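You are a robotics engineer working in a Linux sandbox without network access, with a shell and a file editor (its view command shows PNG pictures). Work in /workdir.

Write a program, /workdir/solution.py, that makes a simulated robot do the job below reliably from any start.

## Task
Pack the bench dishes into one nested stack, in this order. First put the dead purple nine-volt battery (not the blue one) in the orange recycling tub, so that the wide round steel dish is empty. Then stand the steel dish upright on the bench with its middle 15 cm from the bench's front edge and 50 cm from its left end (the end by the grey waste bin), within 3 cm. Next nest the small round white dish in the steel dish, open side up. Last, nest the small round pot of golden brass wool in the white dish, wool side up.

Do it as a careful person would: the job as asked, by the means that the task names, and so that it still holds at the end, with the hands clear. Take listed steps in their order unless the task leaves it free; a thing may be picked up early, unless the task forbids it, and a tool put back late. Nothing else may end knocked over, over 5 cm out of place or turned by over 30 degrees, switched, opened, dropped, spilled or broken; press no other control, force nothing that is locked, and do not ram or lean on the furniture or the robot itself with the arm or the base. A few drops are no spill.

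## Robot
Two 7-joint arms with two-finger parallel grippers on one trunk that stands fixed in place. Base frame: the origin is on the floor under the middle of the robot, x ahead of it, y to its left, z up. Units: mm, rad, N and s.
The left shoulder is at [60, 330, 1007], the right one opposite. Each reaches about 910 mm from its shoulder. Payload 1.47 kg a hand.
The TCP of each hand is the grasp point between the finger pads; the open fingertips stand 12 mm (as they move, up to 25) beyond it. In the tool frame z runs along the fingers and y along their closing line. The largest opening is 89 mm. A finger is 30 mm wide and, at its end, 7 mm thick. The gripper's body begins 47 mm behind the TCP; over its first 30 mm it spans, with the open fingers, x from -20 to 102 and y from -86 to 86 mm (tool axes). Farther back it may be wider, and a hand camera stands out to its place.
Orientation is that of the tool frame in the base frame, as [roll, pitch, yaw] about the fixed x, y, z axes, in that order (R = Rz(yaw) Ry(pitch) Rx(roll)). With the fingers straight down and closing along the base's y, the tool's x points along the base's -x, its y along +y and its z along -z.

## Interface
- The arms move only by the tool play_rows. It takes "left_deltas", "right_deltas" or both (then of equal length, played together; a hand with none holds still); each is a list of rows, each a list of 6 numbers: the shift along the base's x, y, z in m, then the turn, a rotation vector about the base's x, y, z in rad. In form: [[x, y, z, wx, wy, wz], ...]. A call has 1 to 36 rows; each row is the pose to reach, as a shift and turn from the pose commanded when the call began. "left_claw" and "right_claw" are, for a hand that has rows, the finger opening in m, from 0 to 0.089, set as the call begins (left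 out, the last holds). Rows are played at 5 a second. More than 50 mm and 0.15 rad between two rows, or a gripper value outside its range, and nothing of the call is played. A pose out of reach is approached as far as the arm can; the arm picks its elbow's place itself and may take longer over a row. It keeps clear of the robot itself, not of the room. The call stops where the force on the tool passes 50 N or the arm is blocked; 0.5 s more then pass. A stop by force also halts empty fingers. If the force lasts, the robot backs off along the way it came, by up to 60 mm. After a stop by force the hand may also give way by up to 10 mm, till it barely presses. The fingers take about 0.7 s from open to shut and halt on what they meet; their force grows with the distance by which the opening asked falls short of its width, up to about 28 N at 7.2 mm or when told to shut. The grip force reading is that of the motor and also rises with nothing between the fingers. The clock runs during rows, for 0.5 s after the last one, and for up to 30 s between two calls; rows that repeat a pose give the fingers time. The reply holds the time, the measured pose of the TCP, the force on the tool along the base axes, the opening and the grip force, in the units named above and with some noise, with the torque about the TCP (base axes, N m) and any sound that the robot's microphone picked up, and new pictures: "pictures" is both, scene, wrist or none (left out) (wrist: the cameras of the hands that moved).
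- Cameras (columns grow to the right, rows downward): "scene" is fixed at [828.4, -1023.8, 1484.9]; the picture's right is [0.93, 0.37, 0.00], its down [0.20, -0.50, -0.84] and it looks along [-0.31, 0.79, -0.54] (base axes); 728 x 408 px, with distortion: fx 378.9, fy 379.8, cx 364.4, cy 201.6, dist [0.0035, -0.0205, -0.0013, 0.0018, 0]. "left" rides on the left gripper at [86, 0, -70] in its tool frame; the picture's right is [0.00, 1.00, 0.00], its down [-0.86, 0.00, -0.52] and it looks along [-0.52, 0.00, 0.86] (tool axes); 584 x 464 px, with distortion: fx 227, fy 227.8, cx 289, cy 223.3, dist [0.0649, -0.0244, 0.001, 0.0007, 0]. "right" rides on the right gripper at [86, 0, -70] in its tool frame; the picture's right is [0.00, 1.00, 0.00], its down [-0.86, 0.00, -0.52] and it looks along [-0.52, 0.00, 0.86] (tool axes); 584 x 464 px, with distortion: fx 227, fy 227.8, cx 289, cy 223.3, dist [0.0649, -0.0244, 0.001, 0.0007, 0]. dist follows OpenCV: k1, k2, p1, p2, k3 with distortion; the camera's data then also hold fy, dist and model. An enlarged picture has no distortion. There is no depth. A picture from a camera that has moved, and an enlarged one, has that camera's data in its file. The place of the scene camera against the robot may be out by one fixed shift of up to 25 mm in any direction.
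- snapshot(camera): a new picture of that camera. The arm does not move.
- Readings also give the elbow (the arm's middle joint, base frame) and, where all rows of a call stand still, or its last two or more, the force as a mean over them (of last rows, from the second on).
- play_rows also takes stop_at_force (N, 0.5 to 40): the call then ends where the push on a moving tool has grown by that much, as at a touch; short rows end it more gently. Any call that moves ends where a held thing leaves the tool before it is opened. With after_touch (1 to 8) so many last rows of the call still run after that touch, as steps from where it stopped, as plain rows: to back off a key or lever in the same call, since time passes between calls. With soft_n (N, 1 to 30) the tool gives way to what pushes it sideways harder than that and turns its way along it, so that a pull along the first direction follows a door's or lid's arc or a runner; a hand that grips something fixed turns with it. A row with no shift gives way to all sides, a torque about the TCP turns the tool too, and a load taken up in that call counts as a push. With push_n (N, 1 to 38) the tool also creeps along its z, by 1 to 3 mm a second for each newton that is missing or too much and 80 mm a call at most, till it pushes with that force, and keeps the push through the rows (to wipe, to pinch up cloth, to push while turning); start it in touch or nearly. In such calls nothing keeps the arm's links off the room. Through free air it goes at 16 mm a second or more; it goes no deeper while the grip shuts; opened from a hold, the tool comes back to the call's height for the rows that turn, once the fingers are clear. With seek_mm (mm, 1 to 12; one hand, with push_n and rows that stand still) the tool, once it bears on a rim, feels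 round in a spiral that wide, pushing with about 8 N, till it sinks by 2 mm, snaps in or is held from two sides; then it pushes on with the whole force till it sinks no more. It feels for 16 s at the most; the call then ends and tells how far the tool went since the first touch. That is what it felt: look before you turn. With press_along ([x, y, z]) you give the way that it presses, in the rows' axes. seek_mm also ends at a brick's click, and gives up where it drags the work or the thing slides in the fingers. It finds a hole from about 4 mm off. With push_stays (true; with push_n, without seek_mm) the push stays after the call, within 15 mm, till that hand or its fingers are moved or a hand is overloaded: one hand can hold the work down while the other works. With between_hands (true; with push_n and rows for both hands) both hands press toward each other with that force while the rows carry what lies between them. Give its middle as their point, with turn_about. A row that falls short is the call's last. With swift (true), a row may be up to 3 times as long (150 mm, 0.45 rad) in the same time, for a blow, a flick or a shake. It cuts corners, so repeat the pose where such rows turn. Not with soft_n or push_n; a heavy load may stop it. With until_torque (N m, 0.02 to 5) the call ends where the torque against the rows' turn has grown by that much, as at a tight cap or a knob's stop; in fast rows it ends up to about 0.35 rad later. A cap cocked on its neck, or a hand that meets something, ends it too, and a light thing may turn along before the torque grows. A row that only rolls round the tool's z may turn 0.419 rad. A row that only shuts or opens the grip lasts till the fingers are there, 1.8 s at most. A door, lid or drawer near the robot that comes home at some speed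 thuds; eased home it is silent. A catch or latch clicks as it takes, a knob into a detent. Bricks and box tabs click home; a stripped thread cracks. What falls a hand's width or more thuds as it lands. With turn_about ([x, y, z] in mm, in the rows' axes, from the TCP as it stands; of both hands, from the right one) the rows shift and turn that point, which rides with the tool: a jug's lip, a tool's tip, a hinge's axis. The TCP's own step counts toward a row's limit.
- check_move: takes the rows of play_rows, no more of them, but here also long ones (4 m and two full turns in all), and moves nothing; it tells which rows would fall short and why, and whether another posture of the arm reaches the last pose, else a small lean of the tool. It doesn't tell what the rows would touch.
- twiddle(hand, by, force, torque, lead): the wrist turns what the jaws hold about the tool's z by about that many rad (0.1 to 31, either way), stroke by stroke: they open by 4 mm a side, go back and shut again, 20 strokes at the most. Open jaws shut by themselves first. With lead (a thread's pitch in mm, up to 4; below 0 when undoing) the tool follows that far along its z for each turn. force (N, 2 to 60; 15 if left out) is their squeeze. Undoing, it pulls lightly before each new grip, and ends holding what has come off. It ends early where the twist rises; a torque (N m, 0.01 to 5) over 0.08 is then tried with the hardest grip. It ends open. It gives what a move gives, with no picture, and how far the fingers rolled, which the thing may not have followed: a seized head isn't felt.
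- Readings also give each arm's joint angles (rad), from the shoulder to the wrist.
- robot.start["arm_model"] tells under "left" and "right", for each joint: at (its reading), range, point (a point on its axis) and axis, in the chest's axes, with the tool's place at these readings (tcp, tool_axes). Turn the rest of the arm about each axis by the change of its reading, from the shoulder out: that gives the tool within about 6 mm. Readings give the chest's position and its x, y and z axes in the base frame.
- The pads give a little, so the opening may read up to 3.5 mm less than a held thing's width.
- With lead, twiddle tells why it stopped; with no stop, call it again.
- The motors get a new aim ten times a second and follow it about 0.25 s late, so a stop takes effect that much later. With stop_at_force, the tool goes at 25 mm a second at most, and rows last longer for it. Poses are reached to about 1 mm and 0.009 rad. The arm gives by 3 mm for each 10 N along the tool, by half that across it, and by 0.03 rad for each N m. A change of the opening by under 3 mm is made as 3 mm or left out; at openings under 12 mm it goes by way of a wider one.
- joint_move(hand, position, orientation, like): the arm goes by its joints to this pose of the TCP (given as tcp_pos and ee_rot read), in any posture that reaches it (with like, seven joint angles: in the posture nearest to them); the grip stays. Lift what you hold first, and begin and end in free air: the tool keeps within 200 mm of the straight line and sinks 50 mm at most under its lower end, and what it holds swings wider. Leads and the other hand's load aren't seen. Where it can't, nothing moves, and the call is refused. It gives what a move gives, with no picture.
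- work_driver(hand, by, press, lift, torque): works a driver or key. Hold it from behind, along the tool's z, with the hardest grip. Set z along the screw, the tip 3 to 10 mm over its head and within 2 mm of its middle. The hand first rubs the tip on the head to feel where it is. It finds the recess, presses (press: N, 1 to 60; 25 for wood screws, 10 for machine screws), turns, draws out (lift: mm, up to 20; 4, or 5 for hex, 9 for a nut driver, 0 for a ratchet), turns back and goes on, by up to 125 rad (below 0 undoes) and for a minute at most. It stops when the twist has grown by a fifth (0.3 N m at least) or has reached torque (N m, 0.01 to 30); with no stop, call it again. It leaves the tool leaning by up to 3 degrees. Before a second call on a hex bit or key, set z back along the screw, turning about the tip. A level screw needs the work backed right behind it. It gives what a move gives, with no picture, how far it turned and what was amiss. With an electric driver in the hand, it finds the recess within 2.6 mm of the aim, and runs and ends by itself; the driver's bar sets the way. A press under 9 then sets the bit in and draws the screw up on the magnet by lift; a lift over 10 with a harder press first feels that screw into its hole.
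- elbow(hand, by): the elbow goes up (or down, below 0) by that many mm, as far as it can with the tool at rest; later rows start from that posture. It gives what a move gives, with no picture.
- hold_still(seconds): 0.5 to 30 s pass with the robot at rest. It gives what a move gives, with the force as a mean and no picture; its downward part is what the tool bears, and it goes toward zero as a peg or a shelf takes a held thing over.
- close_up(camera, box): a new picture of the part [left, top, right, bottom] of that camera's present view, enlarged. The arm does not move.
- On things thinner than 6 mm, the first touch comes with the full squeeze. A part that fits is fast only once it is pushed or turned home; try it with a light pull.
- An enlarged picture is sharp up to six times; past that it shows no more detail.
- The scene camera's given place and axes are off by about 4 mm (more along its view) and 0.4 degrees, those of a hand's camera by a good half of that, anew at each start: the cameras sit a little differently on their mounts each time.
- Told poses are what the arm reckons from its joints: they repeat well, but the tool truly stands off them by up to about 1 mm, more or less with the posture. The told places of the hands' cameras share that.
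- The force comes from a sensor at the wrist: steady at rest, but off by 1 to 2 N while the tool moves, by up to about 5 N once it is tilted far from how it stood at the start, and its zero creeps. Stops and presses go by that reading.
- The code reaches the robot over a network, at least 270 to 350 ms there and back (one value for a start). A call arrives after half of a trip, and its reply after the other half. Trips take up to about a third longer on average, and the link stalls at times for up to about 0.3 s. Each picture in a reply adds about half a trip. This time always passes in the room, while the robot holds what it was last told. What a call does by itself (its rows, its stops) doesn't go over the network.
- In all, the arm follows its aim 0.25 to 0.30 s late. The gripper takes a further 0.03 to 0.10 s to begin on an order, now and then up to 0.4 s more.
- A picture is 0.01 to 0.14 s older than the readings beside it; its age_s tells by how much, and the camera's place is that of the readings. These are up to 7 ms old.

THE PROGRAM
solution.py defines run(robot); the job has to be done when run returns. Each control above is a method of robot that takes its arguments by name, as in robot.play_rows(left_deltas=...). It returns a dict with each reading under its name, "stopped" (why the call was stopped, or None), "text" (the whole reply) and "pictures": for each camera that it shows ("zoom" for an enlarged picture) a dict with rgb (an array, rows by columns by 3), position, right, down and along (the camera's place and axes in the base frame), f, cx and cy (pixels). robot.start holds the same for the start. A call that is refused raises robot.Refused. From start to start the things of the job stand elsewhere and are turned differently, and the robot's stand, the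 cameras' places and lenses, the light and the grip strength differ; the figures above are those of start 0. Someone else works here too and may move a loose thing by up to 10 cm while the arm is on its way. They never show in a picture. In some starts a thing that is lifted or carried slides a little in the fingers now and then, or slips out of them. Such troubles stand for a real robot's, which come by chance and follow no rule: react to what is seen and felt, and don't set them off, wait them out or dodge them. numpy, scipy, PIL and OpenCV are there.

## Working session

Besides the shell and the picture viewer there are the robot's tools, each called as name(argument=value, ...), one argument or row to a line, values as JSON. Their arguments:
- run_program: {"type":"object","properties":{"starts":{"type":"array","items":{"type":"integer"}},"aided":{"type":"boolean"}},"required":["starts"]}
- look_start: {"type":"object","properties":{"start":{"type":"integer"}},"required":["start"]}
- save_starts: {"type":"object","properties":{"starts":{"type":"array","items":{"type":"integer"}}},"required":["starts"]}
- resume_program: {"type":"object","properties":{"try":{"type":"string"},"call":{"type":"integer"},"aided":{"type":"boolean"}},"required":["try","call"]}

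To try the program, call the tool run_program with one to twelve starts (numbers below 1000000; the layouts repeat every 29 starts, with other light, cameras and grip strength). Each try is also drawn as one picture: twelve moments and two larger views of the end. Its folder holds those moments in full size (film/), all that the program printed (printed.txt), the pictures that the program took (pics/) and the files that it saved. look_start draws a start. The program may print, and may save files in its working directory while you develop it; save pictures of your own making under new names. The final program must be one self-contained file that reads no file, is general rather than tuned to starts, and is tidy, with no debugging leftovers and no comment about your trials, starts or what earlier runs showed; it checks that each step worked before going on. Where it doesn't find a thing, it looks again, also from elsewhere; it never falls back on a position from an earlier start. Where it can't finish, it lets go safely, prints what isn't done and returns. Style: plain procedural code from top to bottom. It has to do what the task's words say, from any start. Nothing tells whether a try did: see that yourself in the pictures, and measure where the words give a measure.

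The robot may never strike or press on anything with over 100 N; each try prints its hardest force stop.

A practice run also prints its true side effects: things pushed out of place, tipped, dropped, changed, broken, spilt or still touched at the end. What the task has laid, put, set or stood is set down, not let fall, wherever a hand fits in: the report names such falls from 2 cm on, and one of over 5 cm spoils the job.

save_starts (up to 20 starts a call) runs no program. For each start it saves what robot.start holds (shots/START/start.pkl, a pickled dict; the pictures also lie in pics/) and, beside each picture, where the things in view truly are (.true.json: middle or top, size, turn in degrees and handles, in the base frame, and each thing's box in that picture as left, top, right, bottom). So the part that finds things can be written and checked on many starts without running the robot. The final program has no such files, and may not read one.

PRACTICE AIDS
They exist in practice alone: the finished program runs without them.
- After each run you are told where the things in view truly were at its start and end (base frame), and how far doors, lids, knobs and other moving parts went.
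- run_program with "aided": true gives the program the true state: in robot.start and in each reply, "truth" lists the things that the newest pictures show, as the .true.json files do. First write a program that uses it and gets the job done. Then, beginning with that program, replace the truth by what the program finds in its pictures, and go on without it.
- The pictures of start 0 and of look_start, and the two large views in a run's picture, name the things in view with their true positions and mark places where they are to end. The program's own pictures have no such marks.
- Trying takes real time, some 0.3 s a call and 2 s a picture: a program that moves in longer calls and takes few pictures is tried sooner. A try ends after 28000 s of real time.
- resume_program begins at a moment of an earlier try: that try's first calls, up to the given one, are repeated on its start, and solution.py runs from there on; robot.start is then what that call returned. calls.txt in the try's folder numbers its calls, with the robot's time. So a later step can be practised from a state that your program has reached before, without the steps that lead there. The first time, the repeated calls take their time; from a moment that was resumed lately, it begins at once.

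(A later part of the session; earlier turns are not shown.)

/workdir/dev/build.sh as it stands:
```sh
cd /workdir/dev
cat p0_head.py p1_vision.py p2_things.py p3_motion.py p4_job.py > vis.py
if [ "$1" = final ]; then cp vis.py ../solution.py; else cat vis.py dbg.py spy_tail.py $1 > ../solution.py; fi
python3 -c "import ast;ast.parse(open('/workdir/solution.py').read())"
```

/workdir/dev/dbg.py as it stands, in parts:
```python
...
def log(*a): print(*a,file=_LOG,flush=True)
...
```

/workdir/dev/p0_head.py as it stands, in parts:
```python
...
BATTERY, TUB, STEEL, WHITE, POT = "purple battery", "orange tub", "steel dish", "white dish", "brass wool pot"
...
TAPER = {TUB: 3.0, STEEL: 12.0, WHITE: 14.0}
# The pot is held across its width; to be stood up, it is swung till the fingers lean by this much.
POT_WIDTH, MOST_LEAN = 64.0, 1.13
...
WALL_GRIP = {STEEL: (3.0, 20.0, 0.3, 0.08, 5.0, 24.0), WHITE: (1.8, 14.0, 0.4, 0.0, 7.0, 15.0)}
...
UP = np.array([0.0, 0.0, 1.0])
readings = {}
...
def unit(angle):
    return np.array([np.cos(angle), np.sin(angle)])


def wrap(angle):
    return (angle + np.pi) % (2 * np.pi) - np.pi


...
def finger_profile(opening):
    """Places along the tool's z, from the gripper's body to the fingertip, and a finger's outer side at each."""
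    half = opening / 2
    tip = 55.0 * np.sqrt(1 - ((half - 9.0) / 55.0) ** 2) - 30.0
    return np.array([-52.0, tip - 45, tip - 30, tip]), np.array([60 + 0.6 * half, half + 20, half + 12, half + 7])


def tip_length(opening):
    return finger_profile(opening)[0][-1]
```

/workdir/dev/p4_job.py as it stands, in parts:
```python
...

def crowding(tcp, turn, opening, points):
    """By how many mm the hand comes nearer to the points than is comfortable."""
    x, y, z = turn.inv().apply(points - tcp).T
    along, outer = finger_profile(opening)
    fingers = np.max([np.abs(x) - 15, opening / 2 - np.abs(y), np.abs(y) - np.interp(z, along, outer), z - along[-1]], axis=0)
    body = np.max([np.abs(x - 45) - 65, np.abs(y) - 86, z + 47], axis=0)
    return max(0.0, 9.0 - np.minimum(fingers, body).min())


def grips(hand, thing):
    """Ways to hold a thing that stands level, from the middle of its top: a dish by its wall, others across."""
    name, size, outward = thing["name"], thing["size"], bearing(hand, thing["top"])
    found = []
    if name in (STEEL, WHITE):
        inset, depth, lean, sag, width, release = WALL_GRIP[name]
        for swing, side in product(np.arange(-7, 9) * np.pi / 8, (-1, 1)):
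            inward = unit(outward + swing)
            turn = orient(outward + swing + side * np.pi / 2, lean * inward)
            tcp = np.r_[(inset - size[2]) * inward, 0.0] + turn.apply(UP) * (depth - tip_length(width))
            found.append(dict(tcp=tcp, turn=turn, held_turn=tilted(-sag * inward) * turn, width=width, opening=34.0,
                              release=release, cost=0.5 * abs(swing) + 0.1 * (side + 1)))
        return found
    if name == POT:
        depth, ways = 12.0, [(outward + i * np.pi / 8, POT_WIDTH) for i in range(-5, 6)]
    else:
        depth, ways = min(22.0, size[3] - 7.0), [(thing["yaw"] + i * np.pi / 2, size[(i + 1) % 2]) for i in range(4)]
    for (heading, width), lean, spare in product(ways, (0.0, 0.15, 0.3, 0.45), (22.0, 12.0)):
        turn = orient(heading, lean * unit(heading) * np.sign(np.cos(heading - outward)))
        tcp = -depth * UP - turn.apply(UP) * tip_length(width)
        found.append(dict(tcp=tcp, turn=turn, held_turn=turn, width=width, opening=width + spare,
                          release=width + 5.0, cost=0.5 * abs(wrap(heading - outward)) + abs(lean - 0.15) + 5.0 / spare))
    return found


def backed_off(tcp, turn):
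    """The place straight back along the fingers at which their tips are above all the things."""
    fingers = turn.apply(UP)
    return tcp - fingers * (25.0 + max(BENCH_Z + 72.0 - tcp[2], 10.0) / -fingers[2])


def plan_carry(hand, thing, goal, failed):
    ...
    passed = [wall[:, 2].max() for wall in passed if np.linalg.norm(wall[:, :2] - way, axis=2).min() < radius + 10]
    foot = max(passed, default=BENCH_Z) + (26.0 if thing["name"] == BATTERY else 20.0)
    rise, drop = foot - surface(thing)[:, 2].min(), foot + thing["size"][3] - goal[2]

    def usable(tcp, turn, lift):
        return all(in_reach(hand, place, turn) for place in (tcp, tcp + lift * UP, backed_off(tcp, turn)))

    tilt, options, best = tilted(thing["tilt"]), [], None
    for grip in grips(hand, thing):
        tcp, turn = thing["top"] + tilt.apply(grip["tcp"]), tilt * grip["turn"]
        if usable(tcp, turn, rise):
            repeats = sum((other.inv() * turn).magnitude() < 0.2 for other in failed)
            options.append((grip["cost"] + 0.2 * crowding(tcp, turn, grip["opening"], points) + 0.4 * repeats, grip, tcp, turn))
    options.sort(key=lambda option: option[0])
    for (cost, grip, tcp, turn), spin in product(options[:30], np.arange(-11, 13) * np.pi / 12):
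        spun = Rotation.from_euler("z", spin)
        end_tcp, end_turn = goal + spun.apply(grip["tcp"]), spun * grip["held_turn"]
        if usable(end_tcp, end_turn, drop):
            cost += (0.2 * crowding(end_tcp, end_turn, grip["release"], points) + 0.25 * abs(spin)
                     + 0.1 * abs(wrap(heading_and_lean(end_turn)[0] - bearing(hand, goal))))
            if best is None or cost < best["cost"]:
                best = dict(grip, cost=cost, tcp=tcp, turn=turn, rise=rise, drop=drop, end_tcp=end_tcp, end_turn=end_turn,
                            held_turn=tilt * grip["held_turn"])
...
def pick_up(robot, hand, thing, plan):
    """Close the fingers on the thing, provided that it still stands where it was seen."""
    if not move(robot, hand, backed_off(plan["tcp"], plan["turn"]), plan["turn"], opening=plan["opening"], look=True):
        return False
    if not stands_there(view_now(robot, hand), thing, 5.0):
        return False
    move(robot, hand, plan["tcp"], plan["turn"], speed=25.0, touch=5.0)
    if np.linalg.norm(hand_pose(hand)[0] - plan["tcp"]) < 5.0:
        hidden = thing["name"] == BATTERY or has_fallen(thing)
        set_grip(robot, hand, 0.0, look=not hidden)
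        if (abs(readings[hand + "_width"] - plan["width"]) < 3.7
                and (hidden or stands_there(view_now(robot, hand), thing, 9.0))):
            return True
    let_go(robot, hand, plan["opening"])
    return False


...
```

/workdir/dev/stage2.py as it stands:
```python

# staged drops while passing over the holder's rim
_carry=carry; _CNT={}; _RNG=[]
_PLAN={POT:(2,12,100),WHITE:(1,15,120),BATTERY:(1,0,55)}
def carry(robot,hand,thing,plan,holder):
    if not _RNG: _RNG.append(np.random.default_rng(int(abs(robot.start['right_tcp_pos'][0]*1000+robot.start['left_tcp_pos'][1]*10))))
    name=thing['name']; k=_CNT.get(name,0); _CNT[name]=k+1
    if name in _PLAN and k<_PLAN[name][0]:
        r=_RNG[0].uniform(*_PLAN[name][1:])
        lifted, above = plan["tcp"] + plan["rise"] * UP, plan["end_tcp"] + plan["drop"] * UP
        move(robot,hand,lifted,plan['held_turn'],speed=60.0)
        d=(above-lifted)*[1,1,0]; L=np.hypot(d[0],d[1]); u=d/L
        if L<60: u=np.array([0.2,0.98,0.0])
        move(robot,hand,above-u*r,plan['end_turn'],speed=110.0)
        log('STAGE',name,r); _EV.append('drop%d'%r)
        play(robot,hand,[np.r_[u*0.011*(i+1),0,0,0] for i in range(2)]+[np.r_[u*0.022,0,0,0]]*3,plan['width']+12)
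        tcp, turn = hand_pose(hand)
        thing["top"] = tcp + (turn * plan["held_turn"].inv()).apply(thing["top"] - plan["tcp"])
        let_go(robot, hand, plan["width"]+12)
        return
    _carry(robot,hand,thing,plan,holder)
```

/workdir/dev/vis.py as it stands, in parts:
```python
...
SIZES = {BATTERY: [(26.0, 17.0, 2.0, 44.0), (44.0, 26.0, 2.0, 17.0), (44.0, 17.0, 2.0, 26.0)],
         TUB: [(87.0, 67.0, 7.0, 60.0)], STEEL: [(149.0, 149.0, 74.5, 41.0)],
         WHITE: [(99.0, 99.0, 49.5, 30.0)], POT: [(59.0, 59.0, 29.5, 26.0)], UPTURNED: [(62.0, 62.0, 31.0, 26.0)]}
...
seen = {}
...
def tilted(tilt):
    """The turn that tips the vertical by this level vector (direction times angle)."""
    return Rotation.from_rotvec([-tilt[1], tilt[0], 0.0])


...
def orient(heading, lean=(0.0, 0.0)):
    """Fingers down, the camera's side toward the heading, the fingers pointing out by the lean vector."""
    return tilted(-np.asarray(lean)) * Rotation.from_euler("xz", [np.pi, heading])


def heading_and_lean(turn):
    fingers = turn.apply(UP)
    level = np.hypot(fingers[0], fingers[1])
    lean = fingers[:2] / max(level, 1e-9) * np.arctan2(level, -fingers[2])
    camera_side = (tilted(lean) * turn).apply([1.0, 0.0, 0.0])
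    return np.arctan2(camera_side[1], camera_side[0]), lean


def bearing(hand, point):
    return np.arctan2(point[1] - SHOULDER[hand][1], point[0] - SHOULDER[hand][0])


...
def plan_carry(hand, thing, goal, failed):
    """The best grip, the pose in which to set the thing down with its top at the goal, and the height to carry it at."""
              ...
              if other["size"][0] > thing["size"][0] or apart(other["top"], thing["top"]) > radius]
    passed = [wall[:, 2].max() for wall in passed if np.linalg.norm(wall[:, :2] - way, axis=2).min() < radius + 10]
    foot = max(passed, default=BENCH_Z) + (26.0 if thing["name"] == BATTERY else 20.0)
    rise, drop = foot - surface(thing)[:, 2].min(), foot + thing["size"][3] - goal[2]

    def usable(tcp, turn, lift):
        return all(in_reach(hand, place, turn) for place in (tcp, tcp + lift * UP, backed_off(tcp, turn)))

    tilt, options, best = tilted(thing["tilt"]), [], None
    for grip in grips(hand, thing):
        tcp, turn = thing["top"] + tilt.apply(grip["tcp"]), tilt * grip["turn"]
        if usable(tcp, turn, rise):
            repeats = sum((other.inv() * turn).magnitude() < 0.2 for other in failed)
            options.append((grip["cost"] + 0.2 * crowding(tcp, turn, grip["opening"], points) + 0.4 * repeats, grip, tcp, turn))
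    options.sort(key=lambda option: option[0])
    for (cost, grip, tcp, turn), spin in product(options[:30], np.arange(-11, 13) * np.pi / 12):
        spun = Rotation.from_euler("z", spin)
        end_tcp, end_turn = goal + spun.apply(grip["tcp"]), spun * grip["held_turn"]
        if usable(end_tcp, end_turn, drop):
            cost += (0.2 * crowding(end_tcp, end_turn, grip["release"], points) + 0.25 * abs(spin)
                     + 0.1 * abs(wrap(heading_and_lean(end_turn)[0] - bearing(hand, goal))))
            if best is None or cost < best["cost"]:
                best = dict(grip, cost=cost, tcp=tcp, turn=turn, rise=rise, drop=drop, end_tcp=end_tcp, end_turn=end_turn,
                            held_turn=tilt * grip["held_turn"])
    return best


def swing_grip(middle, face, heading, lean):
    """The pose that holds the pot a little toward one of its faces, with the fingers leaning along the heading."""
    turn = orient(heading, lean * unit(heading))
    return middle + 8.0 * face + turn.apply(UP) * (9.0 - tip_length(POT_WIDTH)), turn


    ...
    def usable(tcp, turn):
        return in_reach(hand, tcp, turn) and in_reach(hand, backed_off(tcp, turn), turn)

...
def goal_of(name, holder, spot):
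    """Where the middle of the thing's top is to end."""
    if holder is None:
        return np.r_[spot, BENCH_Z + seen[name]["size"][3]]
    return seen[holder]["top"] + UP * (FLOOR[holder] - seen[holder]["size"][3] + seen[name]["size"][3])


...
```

```bash
cd /workdir && for s in 62 63 64; do echo == $s; cat runs/015_start$s/printed.txt | tail -5; done; awk '/STAGE white/{f=1} f' runs/015_start63/log.txt | cut -c1-250 | head -90
```

```text
== 62
Stopped because the white dish didn't come to its place in 12 tries. Not done:
- the white dish in the steel dish
- the brass wool pot in the white dish
pur+ drop50 pur- pur- pur- pur- pur+ ste+ whi+ drop21 whi+ ste+ whi+ ste+ whi+ ste+ whi- whi+ ste+ whi- whi+ ste+ whi+ ste+ whi+ ste+ whi+ ste+ whi+ ste+ t=1025 pics 181
== 63
Stopped because the white dish didn't come to its place in 12 tries. Not done:
- the white dish in the steel dish
- the brass wool pot in the white dish
pur+ drop42 ste+ whi+ drop67 whi+ ste+ whi- whi+ ste+ whi+ ste+ whi+ ste+ whi+ ste+ whi+ ste+ whi+ ste+ whi- whi+ ste+ whi+ ste+ t=908 pics 157
== 64
Stopped because the steel dish didn't come to its place in 12 tries. Not done:
- the steel dish on its spot
- the white dish in the steel dish
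- the brass wool pot in the white dish
pur+ drop28 ste+ whi+ drop18 whi+ ste- ste+ whi+ ste+ whi+ ste+ whi+ ste+ whi+ ste+ whi+ ste+ whi+ ste+ whi+ ste+ whi+ ste+ whi+ ste+ whi+ t=971 pics 171
STAGE white dish 67.33690328010337
t157.4 right n5 at [479.6, -38.6, 1000.5] F [0.4, 0.0, -0.2] w 18.7 g 0.2 j7 1.834  
        true oil dish [526.0, -21.0, 953.0] -90.0 24
t159.0 right n4 at [479.6, -38.6, 1000.6] F [0.6, 0.1, 0.0] w 18.7 g 0.2 j7 1.834  
t160.9 right n5 at [466.3, -44.0, 1034.2] F [0.1, 0.2, -0.2] w 18.7 g 0.0 j7 1.799  
        true oil dish [538.0, 8.0, 930.0] -89.0 0
t165.2 right n17 at [442.7, 58.7, 1042.2] F [0.4, 0.0, 0.1] w 18.7 g 0.1 j7 0.22  pic 29
t167.6 right n7 at [549.1, -86.9, 1042.3] F [0.0, -0.2, 0.2] w 18.7 g 0.0 j7 -0.216  pic 30
  ## find ('steel dish', 2, 'steel dish top [545.4  22.8 941.4] yaw -26 tilt [0. 0.] h41 s0.81')
t170.1 right n7 at [426.1, 22.8, 1043.1] F [0.4, -0.1, -0.1] w 18.7 g 0.0 j7 0.183  pic 31
t172.6 right n7 at [526.5, -128.7, 1042.8] F [-0.1, 0.0, 0.4] w 18.7 g 0.1 j7 -0.26  pic 32
  ## find ('white dish', 2, 'white dish top [538.4   7.5 944.4] yaw -9 tilt [0. 0.] h30 s0.91')
  ## plan_carry {'tcp': [510.7, -36.4, 954.3], 'turn': [-0.56, 0.21, 0.34], 'held_turn': [-0.56, 0.21, 0.34], 'width': 7.0, 'opening': 34.0, 'release': 15.0, 'cost': 1.8, 'rise': 47.1, 'drop': 47.1, 'end_tcp': [517.6, -21.0, 954.3], 'end_turn': [-0.5
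t176.2 right n12 at [501.4, -50.2, 995.3] F [0.0, -0.1, 0.3] w 34.1 g 0.0 j7 0.864  pic 33
  ## stands_there (True, 'white dish top [538.2   9.1 944.4] yaw 1 tilt [ 0. -0.] h30 s0.93', array([538.4,   7.5, 944.4]))
t179.4 right n10 at [511.0, -36.3, 954.1] F [0.2, -0.5, 0.6] w 34.1 g 0.0 j7 0.874  
t185.8 right n4 at [510.7, -35.9, 953.5] F [-0.4, -0.7, -1.7] w 10.3 g 27.9 j7 0.871  pic 34
        true parts dish [548.0, 28.0, 921.0] -90.0 0
        true oil dish [538.0, 7.0, 930.0] -90.0 1
  ## stands_there (True, 'white dish top [537.4   9.2 944.4] yaw -23 tilt [ 0. -0.] h30 s1.00', array([538.4,   7.5, 944.4]))
  ## pick_up True
t188.1 right n6 at [510.4, -36.9, 1000.2] F [0.3, 0.1, -4.1] w 10.8 g 27.8 j7 0.909  
        true parts dish [548.0, 26.0, 966.0] -90.0 3
        true oil dish [538.0, 6.0, 976.0] -90.0 3
t189.6 right n3 at [517.8, -20.6, 1001.5] F [0.3, -0.3, -3.9] w 10.8 g 28.0 j7 0.953  pic 35
        true parts dish [556.0, 42.0, 966.0] -90.0 3
        true oil dish [546.0, 22.0, 977.0] -90.0 3
  ## stands_there (False, 'steel dish top [545.4  22.8 941.4] yaw -26 tilt [0. 0.] h41 s0.00', array([545.4,  22.8, 941.4]))
  ## find ('steel dish', 1, None)
  ## has_moved False
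t193.7 right n20 at [518.9, -21.6, 953.1] F [0.9, -0.1, -2.2] w 10.3 g 27.6 j7 0.906 stopped in row 15 (right hand): the force on the tool changed by as mu 
        true parts dish [556.0, 43.0, 921.0] -89.0 0
        true oil dish [546.0, 22.0, 930.0] -89.0 0
  ## lower (np.True_, np.float64(-1.2))
t195.6 right n4 at [518.1, -21.0, 954.0] F [0.0, -0.5, 0.0] w 14.9 g 0.0 j7 0.908  
        true oil dish [547.0, 22.0, 930.0] -89.0 0
t197.6 right n6 at [508.8, -35.8, 995.9] F [0.1, -0.1, -0.1] w 14.9 g 0.1 j7 0.892  
t201.1 right n13 at [442.6, 59.8, 1041.7] F [0.2, -0.3, 0.1] w 14.9 g 0.2 j7 0.22  pic 36
t203.6 right n7 at [548.6, -86.7, 1042.6] F [-0.1, -0.1, 0.1] w 14.9 g 0.1 j7 -0.216  pic 37
  ## find ('steel dish', 2, 'steel dish top [557.2  42.4 941.5] yaw 25 tilt [-0.  0.] h41 s0.75')
  ## find ('white dish', 2, 'white dish top [546.9  21.1 944.6] yaw 23 tilt [-0. -0.] h30 s0.90')
t206.7 right n9 at [548.5, -329.9, 1178.2] F [0.0, -0.3, -0.2] w 14.9 g 0.1 j7 -0.009  
t209.2 left n7 at [548.5, 151.5, 1042.6] F [-0.3, 0.1, 0.0] w 24.0 g 0.0 j7 -0.229  pic 38
t211.6 left n7 at [459.2, -5.2, 1042.5] F [-0.3, 0.2, 0.1] w 24.0 g 0.1 j7 0.222  pic 39
  ## find ('steel dish', 2, 'steel dish top [556.2  43.4 941.4] yaw 29 tilt [-0.  0.] h41 s0.82')
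  ## plan_carry {'tcp': [511.9, 101.2, 945.7], 'turn': [-2.49, 0.18, -0.24], 'held_turn': [-2.49, 0.23, -0.3], 'width': 5.0, 'opening': 34.0, 'release': 24.0, 'cost': 1.8, 'rise': 19.8, 'drop': 20.0, 'end_tcp': [485.6, 67.6, 945.4], 'end_turn': [-2.2
t216.5 left n18 at [502.0, 113.6, 996.2] F [-0.3, -0.1, 0.1] w 34.1 g 0.0 j7 -2.178  pic 40
  ## stands_there (True, 'steel dish top [556.5  42.9 941.4] yaw 32 tilt [-0.  0.] h41 s0.93', array([556.2,  43.4, 941.4]))
t220.1 left n12 at [511.9, 101.4, 945.1] F [-0.3, 0.0, 0.3] w 34.1 g 0.0 j7 -2.208  
t222.1 left n4 at [512.2, 101.0, 945.8] F [0.6, -0.7, 1.1] w 4.1 g 25.9 j7 -2.215  pic 41
        true parts dish [556.0, 44.0, 921.0] -89.0 0
        true oil dish [546.0, 23.0, 930.0] -89.0 0
  ## stands_there (True, 'steel dish top [557.5  44.  941.4] yaw 39 tilt [-0. -0.] h41 s0.85', array([556.2,  43.4, 941.4]))
  ## pick_up True
t224.1 left n4 at [511.9, 102.4, 964.6] F [0.0, 0.0, -3.8] w 4.1 g 25.8 j7 -2.258  
        true parts dish [556.0, 44.0, 940.0] -89.0 2
        true oil dish [546.0, 23.0, 948.0] -89.0 2
t225.9 left n5 at [485.0, 66.6, 966.1] F [-0.3, 0.2, -3.9] w 4.1 g 26.4 j7 -1.749  
        true parts dish [543.0, 21.0, 942.0] -75.0 2
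        true oil dish [538.0, -1.0, 950.0] -75.0 2
t228.3 left n11 at [485.7, 67.4, 945.3] F [-0.3, 0.4, -2.6] w 4.1 g 26.0 j7 -1.749 stopped in row 8 (left hand): the force on the tool changed by as much 
        true parts dish [544.0, 22.0, 921.0] -75.0 1
        true oil dish [539.0, 0.0, 930.0] -75.0 1
  ## lower (np.True_, np.float64(-0.1))
t230.2 left n4 at [485.8, 67.4, 945.5] F [-0.3, 0.0, 0.0] w 24.0 g 0.1 j7 -1.747  
        true parts dish [544.0, 22.0, 921.0] -75.0 0
        true oil dish [539.0, 0.0, 930.0] -75.0 0
t232.4 left n7 at [469.7, 79.7, 995.2] F [-0.1, 0.0, -0.2] w 24.0 g 0.0 j7 -1.738  
t236.3 left n15 at [539.6, 131.9, 1042.8] F [-0.5, 0.0, -0.1] w 24.0 g 0.0 j7 -0.23  pic 42
t238.8 left n7 at [443.1, -20.2, 1042.4] F [-0.5, 0.1, 0.0] w 24.0 g 0.1 j7 0.199  pic 43
  ## find ('steel dish', 2, 'steel dish top [543.4  22.2 941.2] yaw 28 tilt [-0.  0.] h41 s0.80')
t242.2 left n11 at [549.0, 285.8, 1178.3] F [-0.4, -0.1, -0.2] w 24.0 g 0.1 j7 0.012  
t245.7 right n13 at [439.7, 59.5, 1042.5] F [0.0, -0.4, 0.1] w 14.9 g 0.1 j7 0.22  pic 44
t248.2 right n7 at [547.0, -87.8, 1043.2] F [0.1, 0.1, -0.2] w 14.9 g 0.0 j7 -0.223  pic 45
  ## find ('steel dish', 2, 'steel dish top [544.3  21.1 942.4] yaw 8 tilt [0. 0.] h41 s0.90')
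  ## find ('white dish', 2, 'white dish top [539.2  -1.  944.4] yaw 24 tilt [-0.  0.] h30 s0.92')
  ## plan_carry {'tcp': [510.9, -44.5, 954.3], 'turn': [-0.58, 0.22, 0.33], 'held_turn': [-0.58, 0.22, 0.33], 'width': 7.0, 'opening': 34.0, 'release': 15.0, 'cost': 0.8, 'rise': 48.2, 'drop': 47.1, 'end_tcp': [516.0, -22.4, 955.3], 'end_turn': [-0.5
t252.2 right n13 at [501.8, -59.2, 994.8] F [0.3, -0.2, 0.3] w 34.1 g 0.1 j7 0.848  pic 46
  ## stands_there (True, 'white dish top [5.396e+02 6.000e-01 9.444e+02] yaw 13 tilt [-0. -0.] h30 s0.98', array([539.2,  -1. , 944.4]))
t255.2 right n10 at [510.6, -43.6, 954.4] F [0.0, -0.1, 0.6] w 34.1 g 0.1 j7 0.867  
t261.8 right n4 at [510.1, -43.5, 954.1] F [-2.0, 1.0, 0.4] w 11.5 g 27.7 j7 0.859  pic 47
        true parts dish [545.0, 23.0, 921.0] -76.0 0
        true oil dish [538.0, 1.0, 930.0] -74.0 0
t263.8 right n4 at [510.8, -44.1, 954.1] F [-0.2, -0.2, 0.2] w 34.1 g 0.0 j7 0.869  
        true parts dish [545.0, 22.0, 921.0] -76.0 0
t265.9 right n6 at [500.6, -58.9, 995.4] F [0.1, 0.0, -0.2] w 34.1 g 0.1 j7 0.855  
  ## pick_up False
t269.3 right n13 at [442.5, 58.4, 1042.2] F [-0.1, -0.3, 0.3] w 34.1 g 0.0 j7 0.218  pic 48
t271.8 right n7 at [547.3, -88.5, 1042.9] F [-0.1, -0.3, 0.1] w 34.1 g 0.0 j7 -0.218  pic 49
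  ## find ('steel dish', 2, 'steel dish top [545.6  21.9 942.8] yaw -5 tilt [ 0. -0.] h41 s0.90')
```

```bash
cd /workdir && python3 - <<'E'
import glob,re,collections,numpy as np
W=collections.defaultdict(list)
for f in sorted(glob.glob('runs/01[1-5]_*/log.txt')):
    w=None;lastw=None
    for l in open(f):
        m=re.search(r"plan_carry.*'width': ([\d.]+)",l)
        if m: w=float(m.group(1))
        if 'plan_stand_up' in l: w=64.5
        m=re.search(r" w ([\d.]+) g ([\d.]+)",l)
        if m: lastw=float(m.group(1))
        if 'pick_up True' in l: W[w].append(lastw)
for k,v in W.items(): print(k,len(v),np.percentile(v,[0,5,25,50,75,95,100]).round(1))
print(sorted(W[7.0])); print(sorted(W[5.0]))
E
```

```text
26.0 50 [26.2 26.2 26.4 26.4 26.5 29.3 29.3]
5.0 71 [2.8 3.2 4.8 5.5 6.1 6.4 6.5]
7.0 72 [ 6.4  6.5  7.   7.3 10.2 10.5 10.5]
64.0 55 [63.1 63.2 63.6 63.6 64.  64.1 64.1]
17.0 2 [17.6 17.6 17.6 17.6 17.6 17.6 17.6]
64.5 4 [63.7 63.7 63.7 63.7 63.8 64.  64.1]
[6.4, 6.4, 6.4, 6.4, 6.5, 6.6, 6.7, 6.7, 6.7, 6.7, 6.8, 6.8, 6.8, 6.8, 6.8, 6.8, 7.0, 7.0, 7.0, 7.2, 7.2, 7.2, 7.2, 7.2, 7.2, 7.2, 7.2, 7.2, 7.2, 7.2, 7.2, 7.2, 7.2, 7.2, 7.2, 7.3, 7.3, 7.3, 7.3, 7.3, 7.3, 7.3, 7.3, 10.0, 10.1, 10.1, 10.1, 10.1, 10.1, 10.2, 10.2, 10.2, 10.2, 10.2, 10.2, 10.2, 10.2, 10.2, 10.2, 10.2, 10.3, 10.3, 10.3, 10.3, 10.5, 10.5, 10.5, 10.5, 10.5, 10.5, 10.5, 10.5]
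[2.8, 3.1, 3.1, 3.2, 3.2, 4.0, 4.1, 4.1, 4.2, 4.3, 4.3, 4.3, 4.3, 4.5, 4.5, 4.5, 4.8, 4.8, 4.8, 4.8, 4.8, 4.8, 4.8, 4.8, 4.8, 4.8, 5.1, 5.2, 5.2, 5.2, 5.2, 5.5, 5.5, 5.5, 5.5, 5.5, 5.5, 5.5, 5.5, 5.5, 5.6, 5.6, 5.6, 5.7, 5.9, 5.9, 6.0, 6.0, 6.0, 6.0, 6.0, 6.1, 6.1, 6.1, 6.1, 6.1, 6.1, 6.1, 6.1, 6.1, 6.1, 6.1, 6.1, 6.1, 6.1, 6.1, 6.4, 6.4, 6.4, 6.4, 6.5]
```

```bash
cd /workdir && awk '/STAGE purple/{f=1} /steel dish., 2/{if(f)exit} f' runs/015_start62/log.txt | cut -c1-200 | grep -v "pic [0-9]*$" | head -70; echo ======; awk '/STAGE purple/{f=1} /steel dish., 2/{if(f)exit} f' runs/015_start64/log.txt | cut -c1-200 | head -30; grep "true battery recyc" runs/015_start64/log.txt
```

```text
STAGE purple battery 50.201262516984166
t81.0 left n5 at [626.9, 296.7, 1033.0] F [-0.2, -0.1, 0.0] w 38.5 g 0.0 j7 0.302  
        true nine volt battery [591.0, 286.0, 909.0] 62.0 90
        true battery recycling tub [640.0, 326.0, 930.0] 113.0 0
t82.8 left n4 at [626.9, 296.7, 1033.0] F [-0.1, 0.1, -0.5] w 38.5 g 0.0 j7 0.302  
t84.7 left n5 at [622.4, 295.3, 1067.4] F [0.0, 0.1, -0.4] w 38.5 g 0.1 j7 0.307  
  ## find ('orange tub', 2, 'orange tub top [640.3 325.3 960.3] yaw 112 tilt [-0. -0.] h60 s0.87')
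  ## find ('purple battery', 2, 'purple battery top [592.4 285.  918.8] yaw 150 tilt [0. 0.] h17 s0.88')
  ## find ('purple battery', 2, 'purple battery top [591.9 284.  918.9] yaw 151 tilt [-0.  0.] h17 s0.79')
  ## plan_carry {'tcp': [591.9, 284.0, 932.3], 'turn': [1.07, 0.0, -0.0], 'held_turn': [1.07, 0.0, -0.0], 'width': 44.0, 'opening': 66.0, 'release': 49.0, 'cost': 6.0, 'rise': 84.4, 'drop': 82.0, 'end
  ## stands_there (True, 'purple battery top [592.8 285.8 918.8] yaw 149 tilt [-0.  0.] h17 s0.72', array([591.9, 284. , 918.9]))
t101.7 left n15 at [592.5, 283.6, 979.4] F [-0.3, 0.3, 1.2] w 66.5 g 0.6 j7 1.136 stopped in row 7 (left hand): the force on the tool changed by as much 
        true battery recycling tub [640.0, 325.0, 930.0] 113.0 0
t103.5 left n4 at [592.5, 283.6, 979.3] F [-0.4, 0.0, 2.4] w 66.5 g 0.3 j7 1.136  
t105.4 left n5 at [592.0, 283.4, 1013.7] F [-0.2, 0.2, -0.3] w 66.5 g 0.0 j7 1.14  
  ## pick_up False
  ## find ('orange tub', 2, 'orange tub top [640.5 324.9 960.3] yaw 112 tilt [-0. -0.] h60 s0.90')
  ## find ('purple battery', 2, 'purple battery top [592.2 284.1 918.9] yaw 151 tilt [-0.  0.] h17 s0.78')
  ## plan_carry {'tcp': [589.0, 285.9, 933.5], 'turn': [-0.5, 0.13, -0.07], 'held_turn': [-0.5, 0.13, -0.07], 'width': 26.0, 'opening': 38.0, 'release': 31.0, 'cost': 6.1, 'rise': 84.4, 'drop': 82.0, 
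  ## stands_there (True, 'purple battery top [593.1 284.  919. ] yaw 151 tilt [0. 0.] h17 s0.92', array([592.2, 284.1, 918.9]))
t123.3 left n14 at [588.1, 285.2, 940.6] F [-0.2, 0.0, -0.5] w 38.5 g 0.1 j7 -0.504 stopped in row 13 (left hand): the force on the tool changed by as muc 
        true battery recycling tub [645.0, 327.0, 930.0] 114.0 0
t125.0 left n4 at [588.2, 285.4, 941.0] F [0.0, 0.0, -0.6] w 38.5 g 0.1 j7 -0.504  
t127.4 left n7 at [580.8, 290.7, 996.5] F [-0.2, 0.1, -0.5] w 38.5 g 0.1 j7 -0.492  
  ## pick_up False
  ## find ('orange tub', 2, 'orange tub top [645.2 326.5 960.2] yaw 113 tilt [-0. -0.] h60 s0.88')
  ## find ('purple battery', 2, 'purple battery top [592.1 284.2 919. ] yaw 151 tilt [-0.  0.] h17 s0.78')
  ## plan_carry {'tcp': [588.8, 286.0, 933.6], 'turn': [-0.5, 0.13, -0.07], 'held_turn': [-0.5, 0.13, -0.07], 'width': 26.0, 'opening': 38.0, 'release': 31.0, 'cost': 5.8, 'rise': 84.2, 'drop': 82.0, 
  ## stands_there (True, 'purple battery top [593.4 283.9 919.2] yaw 152 tilt [ 0. -0.] h17 s0.97', array([592.1, 284.2, 919. ]))
t143.9 left n14 at [588.6, 286.8, 940.9] F [-0.3, 0.2, -0.5] w 38.5 g 0.0 j7 -0.496 stopped in row 14 (left hand): the force on the tool changed by as muc 
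        true battery recycling tub [646.0, 327.0, 930.0] 114.0 0
t145.6 left n4 at [588.7, 286.8, 941.0] F [-0.2, 0.1, -0.6] w 38.5 g 0.0 j7 -0.496  
t148.0 left n7 at [581.2, 290.4, 996.9] F [-0.2, 0.0, -0.4] w 38.5 g 0.1 j7 -0.483  
  ## pick_up False
  ## find ('orange tub', 2, 'orange tub top [646.1 326.4 960.1] yaw 113 tilt [-0. -0.] h60 s0.88')
  ## find ('purple battery', 2, 'purple battery top [591.9 284.1 918.8] yaw 151 tilt [-0.  0.] h17 s0.77')
  ## plan_carry {'tcp': [588.6, 278.0, 931.2], 'turn': [1.07, 0.14, 0.26], 'held_turn': [1.07, 0.14, 0.26], 'width': 44.0, 'opening': 56.0, 'release': 49.0, 'cost': 5.7, 'rise': 84.3, 'drop': 82.0, 'e
  ## stands_there (True, 'purple battery top [592.6 284.8 918.9] yaw 151 tilt [-0.  0.] h17 s0.93', array([591.9, 284.1, 918.8]))
t166.5 left n15 at [588.5, 278.1, 931.1] F [-0.3, 0.0, -0.3] w 55.5 g 0.1 j7 1.487  
t168.4 left n4 at [588.6, 278.1, 931.3] F [-0.7, -0.2, -0.4] w 48.5 g 27.5 j7 1.489  
        true nine volt battery [592.0, 285.0, 909.0] 62.0 90
t170.4 left n4 at [588.6, 278.1, 931.3] F [-0.3, -0.1, -0.3] w 55.5 g 0.1 j7 1.489  
        true nine volt battery [592.0, 285.0, 909.0] 62.0 90
t172.9 left n8 at [579.4, 259.7, 995.5] F [-0.3, 0.2, -0.4] w 55.5 g 0.0 j7 1.468  
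  ## pick_up False
  ## find ('orange tub', 2, 'orange tub top [646.7 326.5 960.2] yaw 114 tilt [-0. -0.] h60 s0.89')
  ## find ('purple battery', 2, 'purple battery top [593.8 283.8 918.8] yaw 152 tilt [-0.  0.] h17 s0.77')
  ## plan_carry {'tcp': [584.3, 288.8, 931.2], 'turn': [-0.49, 0.4, -0.21], 'held_turn': [-0.49, 0.4, -0.21], 'width': 26.0, 'opening': 38.0, 'release': 31.0, 'cost': 6.0, 'rise': 84.4, 'drop': 82.0, 
  ## stands_there (True, 'purple battery top [594.2 284.  919. ] yaw 151 tilt [-0.  0.] h17 s0.96', array([593.8, 283.8, 918.8]))
t191.1 left n15 at [584.6, 288.3, 931.1] F [0.1, -0.2, -0.9] w 37.5 g 0.0 j7 -0.794  
t193.0 left n4 at [584.5, 288.6, 931.2] F [0.0, -0.1, -0.5] w 26.5 g 27.8 j7 -0.81  
        true nine volt battery [592.0, 285.0, 909.0] 62.0 90
  ## pick_up True
t196.0 left n10 at [584.2, 289.2, 1015.9] F [-0.1, -0.1, -1.4] w 26.5 g 27.8 j7 -0.656  
        true nine volt battery [591.0, 286.0, 993.0] 62.0 90
        true nine volt battery [644.0, 328.0, 989.0] 62.0 86
  ## stands_there (True, 'orange tub top [646.  326.4 960.2] yaw 114 tilt [-0. -0.] h60 s1.00', array([646.7, 326.5, 960.2]))
  ## has_moved False
t203.9 left n21 at [637.6, 331.1, 952.2] F [0.2, 0.0, -0.5] w 26.5 g 27.9 j7 -0.873 stopped in row 19 (left hand): the force on the tool changed by as muc 
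        true nine volt battery [645.0, 328.0, 926.0] 62.0 86
        true battery recycling tub [644.0, 326.0, 930.0] 114.0 0
  ## lower (np.True_, np.float64(18.7))
t206.3 left n4 at [637.3, 331.2, 952.0] F [0.0, -0.3, -1.2] w 30.8 g 0.1 j7 -0.867  
        true nine volt battery [644.0, 327.0, 913.0] 62.0 90
        true battery recycling tub [641.0, 324.0, 930.0] 115.0 0
t208.7 left n6 at [619.3, 340.5, 994.7] F [-0.1, 0.0, -0.7] w 30.8 g 0.0 j7 -0.824  
  ## find ('orange tub', 2, 'orange tub top [641.8 323.3 960.2] yaw 114 tilt [-0. -0.] h60 s0.87')
  ## find ('purple battery', 2, 'purple battery top [645.9 325.5 919.3] yaw 151 tilt [-0.  0.] h17 s0.76')
======
STAGE purple battery 28.93111831717459
t82.7 left n5 at [554.4, 350.9, 1031.7] F [0.0, 0.1, -0.1] w 38.4 g 0.0 j7 1.389  
        true nine volt battery [578.0, 342.0, 913.0] -56.0 90
        true battery recycling tub [576.0, 347.0, 930.0] -15.0 0
t84.3 left n4 at [554.4, 350.9, 1031.7] F [0.0, 0.3, 0.0] w 38.4 g 0.0 j7 1.389  
t86.2 left n5 at [553.6, 344.8, 1066.3] F [0.0, 0.1, -0.1] w 38.4 g 0.1 j7 1.388  
t89.9 left n14 at [489.5, 412.9, 1043.1] F [0.2, 0.0, -0.1] w 38.4 g 0.1 j7 -0.075  pic 15
t92.0 left n5 at [495.4, 301.9, 1042.9] F [0.1, 0.3, 0.1] w 38.4 g 0.1 j7 0.194  pic 16
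  ## find ('orange tub', 2, 'orange tub top [575.4 347.1 959.9] yaw 164 tilt [-0. -0.] h60 s0.78')
  ## find ('purple battery', 2, 'purple battery top [575.7 341.5 919.2] yaw 33 tilt [-0.  0.] h17 s0.74')
t95.9 left n5 at [549.4, 312.5, 1041.7] F [-0.1, 0.1, 0.0] w 38.4 g 0.1 j7 -0.211  pic 17
t98.3 left n7 at [509.7, 135.6, 1043.3] F [0.1, 0.4, 0.0] w 38.4 g 0.1 j7 0.213  pic 18
        true battery recycling tub [554.0, 361.0, 930.0] -12.0 0
        true battery recycling tub [576.0, 347.0, 930.0] -15.0 0
```

```bash
cd /workdir/dev && mkdir -p bak2 && cp p*.py bak2/ && python3 - <<'E'
s=open('p4_job.py').read()
old=s[s.index('def crowding('):s.index('def backed_off(')]
new='''def crowding(tcp, turn, opening, points):
    """By how many mm the hand, with the gap between its fingers, comes nearer to the points than is comfortable."""
    x, y, z = turn.inv().apply(points - tcp).T
    along, outer = finger_profile(opening)
    fingers = np.max([np.abs(x) - 15, np.abs(y) - np.interp(z, along, outer), z - along[-1]], axis=0)
    body = np.max([np.abs(x - 45) - 65, np.abs(y) - 86, z + 47], axis=0)
    return max(0.0, 9.0 - np.minimum(fingers, body).min())


def wall_grips(hand, dish):
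    """Ways to hold a level dish by its wall, from the middle of its top."""
    inset, depth, lean, sag, width, release = WALL_GRIP[dish["name"]]
    outward, found = bearing(hand, dish["top"]), []
    for swing, side, opening in product(np.arange(-7, 9) * np.pi / 8, (-1, 1), (34.0, 24.0)):
        inward = unit(outward + swing)
        turn = orient(outward + swing + side * np.pi / 2, lean * inward)
        tcp = np.r_[(inset - dish["size"][2]) * inward, 0.0] + turn.apply(UP) * (depth - tip_length(width))
        found.append(dict(tcp=tcp, turn=turn, held_turn=tilted(-sag * inward) * turn, width=width, opening=opening,
                          release=release, cost=0.5 * abs(swing) + 0.1 * side + 30.0 / opening))
    return found


def across_grips(hand, thing):
    """Ways to hold the level pot or battery across its width, from the middle of its top."""
    size, outward, found = thing["size"], bearing(hand, thing["top"]), []
    if thing["name"] == POT:
        depth, shifts, ways = 12.0, (0.0,), [(outward + i * np.pi / 8, POT_WIDTH) for i in range(-5, 6)]
    else:
        spans = [BATTERY_LENGTH if span == max(size) else span for span in size[:2]]
        depth, shifts = min(22.0, size[3] - 7.0), (0.0, -6.0, 6.0)
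        ways = [(thing["yaw"] + i * np.pi / 2, spans[(i + 1) % 2]) for i in range(4)]
    for (heading, width), lean, spare, shift in product(ways, np.arange(-2, 4) * 0.15, (22.0, 12.0), shifts):
        turn = orient(heading, lean * unit(heading) * np.sign(np.cos(heading - outward)))
        tcp = np.r_[shift * unit(heading), -depth] - turn.apply(UP) * tip_length(width)
        cost = 0.5 * abs(wrap(heading - outward)) + abs(lean - 0.15) + 5.0 / spare + 0.12 * abs(shift)
        found.append(dict(tcp=tcp, turn=turn, held_turn=turn, width=width, opening=width + spare, release=width + 5.0,
                          cost=cost))
    return found


'''
s=s.replace(old,new)
s=s.replace('    for grip in grips(hand, thing):\n','    for grip in (wall_grips if thing["name"] in WALL_GRIP else across_grips)(hand, thing):\n')
s=s.replace('''        if (abs(readings[hand + "_width"] - plan["width"]) < 3.7
''','''        if (-3.7 < readings[hand + "_width"] - plan["width"] < 2.2
''')
s=s.replace('options[:30]','options[:50]')
open('p4_job.py','w').write(s)
s=open('p0_head.py').read()
s=s.replace('''# The pot is held across''','''# The battery's length with its terminals.
BATTERY_LENGTH = 48.5
# The pot is held across''')
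open('p0_head.py','w').write(s)
E
sh build.sh stage2.py; grep -n "grips(" p4_job.py; grep -rn "grips(" t_*.py | head
```

```text
96:def wall_grips(hand, dish):
109:def across_grips(hand, thing):
```

```bash
cd /workdir/dev && python3 - <<'E'
s=open('p4_job.py').read()
old=s[s.index('    tilt, options, best = tilted(thing["tilt"])'):s.index('def swing_grip(')]
new='''    tilt, options, best = tilted(thing["tilt"]), [], None
    for grip in (wall_grips if thing["name"] in WALL_GRIP else across_grips)(hand, thing):
        tcp, turn = thing["top"] + tilt.apply(grip["tcp"]), tilt * grip["turn"]
        if usable(tcp, turn, rise):
            repeats = sum((other.inv() * turn).magnitude() < 0.2 for other in failed)
            cost = grip["cost"] + 0.2 * crowding(tcp, turn, grip["opening"], points) + 0.4 * repeats
            options.append(dict(grip=grip, cost=cost, tcp=tcp, turn=turn))
    options.sort(key=lambda option: option["cost"])
    for option, spin in product(options, np.arange(-11, 13) * np.pi / 12):
        grip, cost = option["grip"], option["cost"] + 0.25 * abs(spin)
        if best and cost >= best["cost"]:
            continue
        spun = Rotation.from_euler("z", spin)
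        end_tcp, end_turn = goal + spun.apply(grip["tcp"]), spun * grip["held_turn"]
        if usable(end_tcp, end_turn, drop):
            cost += (0.2 * crowding(end_tcp, end_turn, grip["release"], points)
                     + 0.1 * abs(wrap(heading_and_lean(end_turn)[0] - bearing(hand, goal))))
            if best is None or cost < best["cost"]:
                best = dict(grip, cost=cost, tcp=option["tcp"], turn=option["turn"], held_turn=tilt * grip["held_turn"],
                            rise=rise, drop=drop, end_tcp=end_tcp, end_turn=end_turn)
    return best


'''
s=s.replace(old,new)
open('p4_job.py','w').write(s)
E
sh build.sh stage2.py; cat > /tmp/tp.py <<'E'
import sys,time; sys.path.insert(0,'/workdir/dev')
import vis as V, numpy as np
def th(n,top,yaw=0,i=0): return dict(name=n,size=V.SIZES[n][i],top=np.array(top,float),yaw=np.radians(yaw),tilt=np.zeros(2))
def show(p): print({k:(np.round(np.r_[V.heading_and_lean(v)],2).tolist() if isinstance(v,V.Rotation) else np.round(v,1).tolist()) for k,v in p.items()})
V.seen.update({V.TUB:th(V.TUB,[731.9,340.3,960.3],175),V.BATTERY:th(V.BATTERY,[745,284.9,918.9],167,1),V.STEEL:th(V.STEEL,[640,160,941])})
t=time.time(); show(V.plan_carry('left',V.seen[V.BATTERY],V.goal_of(V.BATTERY,V.TUB,None),[])); print(time.time()-t)
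V.seen.update({V.TUB:th(V.TUB,[640.3,325.3,960.3],112),V.BATTERY:th(V.BATTERY,[592,284.5,918.9],151,1),V.STEEL:th(V.STEEL,[590,160,941])})
show(V.plan_carry('left',V.seen[V.BATTERY],V.goal_of(V.BATTERY,V.TUB,None),[]))
V.seen.update({V.BATTERY:th(V.BATTERY,[590,160,958],89,0)})
show(V.plan_carry('left',V.seen[V.BATTERY],V.goal_of(V.BATTERY,V.TUB,None),[]))
V.seen.update({V.BATTERY:th(V.BATTERY,[640,325,948],89,0),V.STEEL:th(V.STEEL,[545,22.8,941.4]),V.WHITE:th(V.WHITE,[538.4,5,944.4]),V.POT:th(V.POT,[600,-300,926])})
for a in np.arange(0,6.2,0.8):
  for x in (545,645):
    V.seen[V.STEEL]['top'][0]=x
    V.seen[V.WHITE]['top'][:2]=V.seen[V.STEEL]['top'][:2]+21*V.unit(a)
    t=time.time(); p=V.plan_carry('right',V.seen[V.WHITE],V.goal_of(V.WHITE,V.STEEL,None),[])
    d=p['tcp']-V.seen[V.WHITE]['top']; print(round(a,1),x,'grip dir rel contact',np.degrees(V.wrap(np.arctan2(d[1],d[0])-a)).round(),p['opening'],round(p['cost'],2),round(time.time()-t,2))
E
python3 /tmp/tp.py
```

```text
{'tcp': [741.4, 285.7, 933.5], 'turn': [-0.23, 0.15, -0.03], 'held_turn': [-0.23, 0.15, -0.03], 'width': 26.0, 'opening': 48.0, 'release': 31.0, 'cost': 7.4, 'rise': 84.4, 'drop': 82.0, 'end_tcp': [730.2, 337.0, 935.9], 'end_turn': [1.08, 0.07, 0.13]}
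0.054276466369628906
{'tcp': [588.8, 286.3, 933.5], 'turn': [-0.51, 0.13, -0.07], 'held_turn': [-0.51, 0.13, -0.07], 'width': 26.0, 'opening': 38.0, 'release': 31.0, 'cost': 6.1, 'rise': 84.4, 'drop': 82.0, 'end_tcp': [636.7, 324.3, 935.9], 'end_turn': [0.28, 0.14, 0.04]}
{'tcp': [586.3, 160.1, 960.6], 'turn': [-0.02, 0.15, -0.0], 'held_turn': [-0.02, 0.15, -0.0], 'width': 26.0, 'opening': 48.0, 'release': 31.0, 'cost': 0.6, 'rise': 72.3, 'drop': 82.0, 'end_tcp': [637.1, 323.5, 950.9], 'end_turn': [0.51, 0.13, 0.07]}
0.0 545 grip dir rel contact -168.0 34.0 1.73 0.02
0.0 645 grip dir rel contact -150.0 34.0 1.65 0.02
0.8 545 grip dir rel contact 171.0 34.0 1.6 0.03
0.8 645 grip dir rel contact 166.0 34.0 1.55 0.02
1.6 545 grip dir rel contact 148.0 34.0 1.86 0.02
1.6 645 grip dir rel contact 166.0 34.0 1.81 0.02
2.4 545 grip dir rel contact 148.0 34.0 2.24 0.02
2.4 645 grip dir rel contact 143.0 24.0 2.32 0.01
3.2 545 grip dir rel contact 146.0 34.0 2.65 0.01
3.2 645 grip dir rel contact 96.0 24.0 4.29 0.01
4.0 545 grip dir rel contact -126.0 24.0 3.31 0.01
4.0 645 grip dir rel contact -86.0 24.0 5.03 0.01
4.8 545 grip dir rel contact -151.0 34.0 2.57 0.01
4.8 645 grip dir rel contact -133.0 24.0 3.01 0.01
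5.6 545 grip dir rel contact -174.0 34.0 2.13 0.02
5.6 645 grip dir rel contact -156.0 34.0 2.18 0.02
```

```bash
cd /workdir/dev && python3 - <<'E'
s=open('p4_job.py').read()
s=s.replace('''    """By how many mm the hand, with the gap between its fingers, comes nearer to the points than is comfortable."""''','''    """The cost of bringing the hand, with the gap between its fingers, near the points or onto them."""''')
s=s.replace('''    return max(0.0, 9.0 - np.minimum(fingers, body).min())
''','''    clearance = np.minimum(fingers, body).min()
    return 0.2 * max(0.0, 9.0 - clearance) + 0.4 * max(0.0, -clearance)
''')
s=s.replace('0.2 * crowding(','crowding(')
open('p4_job.py','w').write(s)
E
grep -n "crowding(" p4_job.py; sh build.sh stage2.py; python3 /tmp/tp.py
```

```text
87:def crowding(tcp, turn, opening, points):
154:            cost = grip["cost"] + crowding(tcp, turn, grip["opening"], points) + 0.4 * repeats
164:            cost += (crowding(end_tcp, end_turn, grip["release"], points)
200:            tcp, turn = min(starts, key=lambda start: crowding(*start, POT_WIDTH + 20.0, points)
{'tcp': [741.4, 285.7, 933.5], 'turn': [-0.23, 0.15, -0.03], 'held_turn': [-0.23, 0.15, -0.03], 'width': 26.0, 'opening': 48.0, 'release': 31.0, 'cost': 13.6, 'rise': 84.4, 'drop': 82.0, 'end_tcp': [730.2, 337.0, 935.9], 'end_turn': [1.08, 0.07, 0.13]}
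0.05658125877380371
{'tcp': [583.5, 289.2, 933.5], 'turn': [-0.51, 0.13, -0.07], 'held_turn': [-0.51, 0.13, -0.07], 'width': 26.0, 'opening': 38.0, 'release': 31.0, 'cost': 8.1, 'rise': 84.4, 'drop': 82.0, 'end_tcp': [631.0, 322.6, 935.9], 'end_turn': [0.28, 0.14, 0.04]}
{'tcp': [586.3, 160.1, 960.6], 'turn': [-0.02, 0.15, -0.0], 'held_turn': [-0.02, 0.15, -0.0], 'width': 26.0, 'opening': 48.0, 'release': 31.0, 'cost': 0.6, 'rise': 72.3, 'drop': 82.0, 'end_tcp': [637.1, 323.5, 950.9], 'end_turn': [0.51, 0.13, 0.07]}
0.0 545 grip dir rel contact -168.0 34.0 1.73 0.02
0.0 645 grip dir rel contact -150.0 34.0 1.65 0.02
0.8 545 grip dir rel contact 171.0 34.0 1.6 0.03
0.8 645 grip dir rel contact 166.0 34.0 1.55 0.02
1.6 545 grip dir rel contact 148.0 34.0 1.86 0.02
1.6 645 grip dir rel contact 166.0 34.0 1.81 0.02
2.4 545 grip dir rel contact 148.0 34.0 2.24 0.02
2.4 645 grip dir rel contact 143.0 24.0 2.32 0.01
3.2 545 grip dir rel contact 146.0 34.0 2.65 0.01
3.2 645 grip dir rel contact 96.0 24.0 4.53 0.01
4.0 545 grip dir rel contact -126.0 24.0 3.31 0.01
4.0 645 grip dir rel contact -86.0 24.0 6.08 0.01
4.8 545 grip dir rel contact -151.0 34.0 2.57 0.01
4.8 645 grip dir rel contact -133.0 24.0 3.01 0.01
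5.6 545 grip dir rel contact -174.0 34.0 2.13 0.02
5.6 645 grip dir rel contact -156.0 34.0 2.18 0.02
```

```bash
cd /workdir/dev && python3 - <<'E'
s=open('p4_job.py').read()
old=s[s.index('def across_grips('):s.index('def backed_off(')]
new='''def across_grips(hand, thing):
    """Ways to hold the level pot or battery across its width; the battery also off its middle or a little askew."""
    size, outward, found = thing["size"], bearing(hand, thing["top"]), []
    if thing["name"] == POT:
        depth, skews, ways = 12.0, [(0.0, 0.0)], [(outward + i * np.pi / 8, POT_WIDTH) for i in range(-5, 6)]
    else:
        spans = [BATTERY_LENGTH if span == max(size) else span for span in size[:2]]
        depth, skews = min(22.0, size[3] - 7.0), product((0.0, -6.0, 6.0), (0.0, -0.15, 0.15))
        ways = [(thing["yaw"] + i * np.pi / 2, spans[(i + 1) % 2]) for i in range(4)]
    for (heading, width), lean, spare, (shift, roll) in product(ways, np.arange(-2, 4) * 0.15, (22.0, 12.0), skews):
        ahead = unit(heading) * np.sign(np.cos(heading - outward))
        turn = orient(heading, lean * ahead + roll * unit(heading + np.pi / 2))
        tcp = np.r_[shift * ahead, -depth] - turn.apply(UP) * tip_length(width)
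        cost = 0.5 * abs(wrap(heading - outward)) + abs(lean - 0.15) + 5.0 / spare + 0.12 * abs(shift) + 8.0 * abs(roll)
        found.append(dict(tcp=tcp, turn=turn, held_turn=turn, width=width, opening=width + spare,
                          release=width + 5.0, cost=cost))
    return found


'''
s=s.replace(old,new)
open('p4_job.py','w').write(s)
E
sh build.sh stage2.py; python3 /tmp/tp.py | head -4
```

```text
{'tcp': [739.6, 276.5, 931.2], 'turn': [1.34, 0.18, 0.11], 'held_turn': [1.34, 0.18, 0.11], 'width': 48.5, 'opening': 70.5, 'release': 53.5, 'cost': 12.3, 'rise': 84.4, 'drop': 82.0, 'end_tcp': [721.9, 340.8, 933.6], 'end_turn': [0.3, 0.19, -0.1]}
0.21586298942565918
{'tcp': [583.5, 289.2, 933.5], 'turn': [-0.51, 0.13, -0.07], 'held_turn': [-0.51, 0.13, -0.07], 'width': 26.0, 'opening': 38.0, 'release': 31.0, 'cost': 8.1, 'rise': 84.4, 'drop': 82.0, 'end_tcp': [631.0, 322.6, 935.9], 'end_turn': [0.28, 0.14, 0.04]}
{'tcp': [586.3, 160.1, 960.6], 'turn': [-0.02, 0.15, -0.0], 'held_turn': [-0.02, 0.15, -0.0], 'width': 26.0, 'opening': 48.0, 'release': 31.0, 'cost': 0.6, 'rise': 72.3, 'drop': 82.0, 'end_tcp': [637.1, 323.5, 950.9], 'end_turn': [0.51, 0.13, 0.07]}
```

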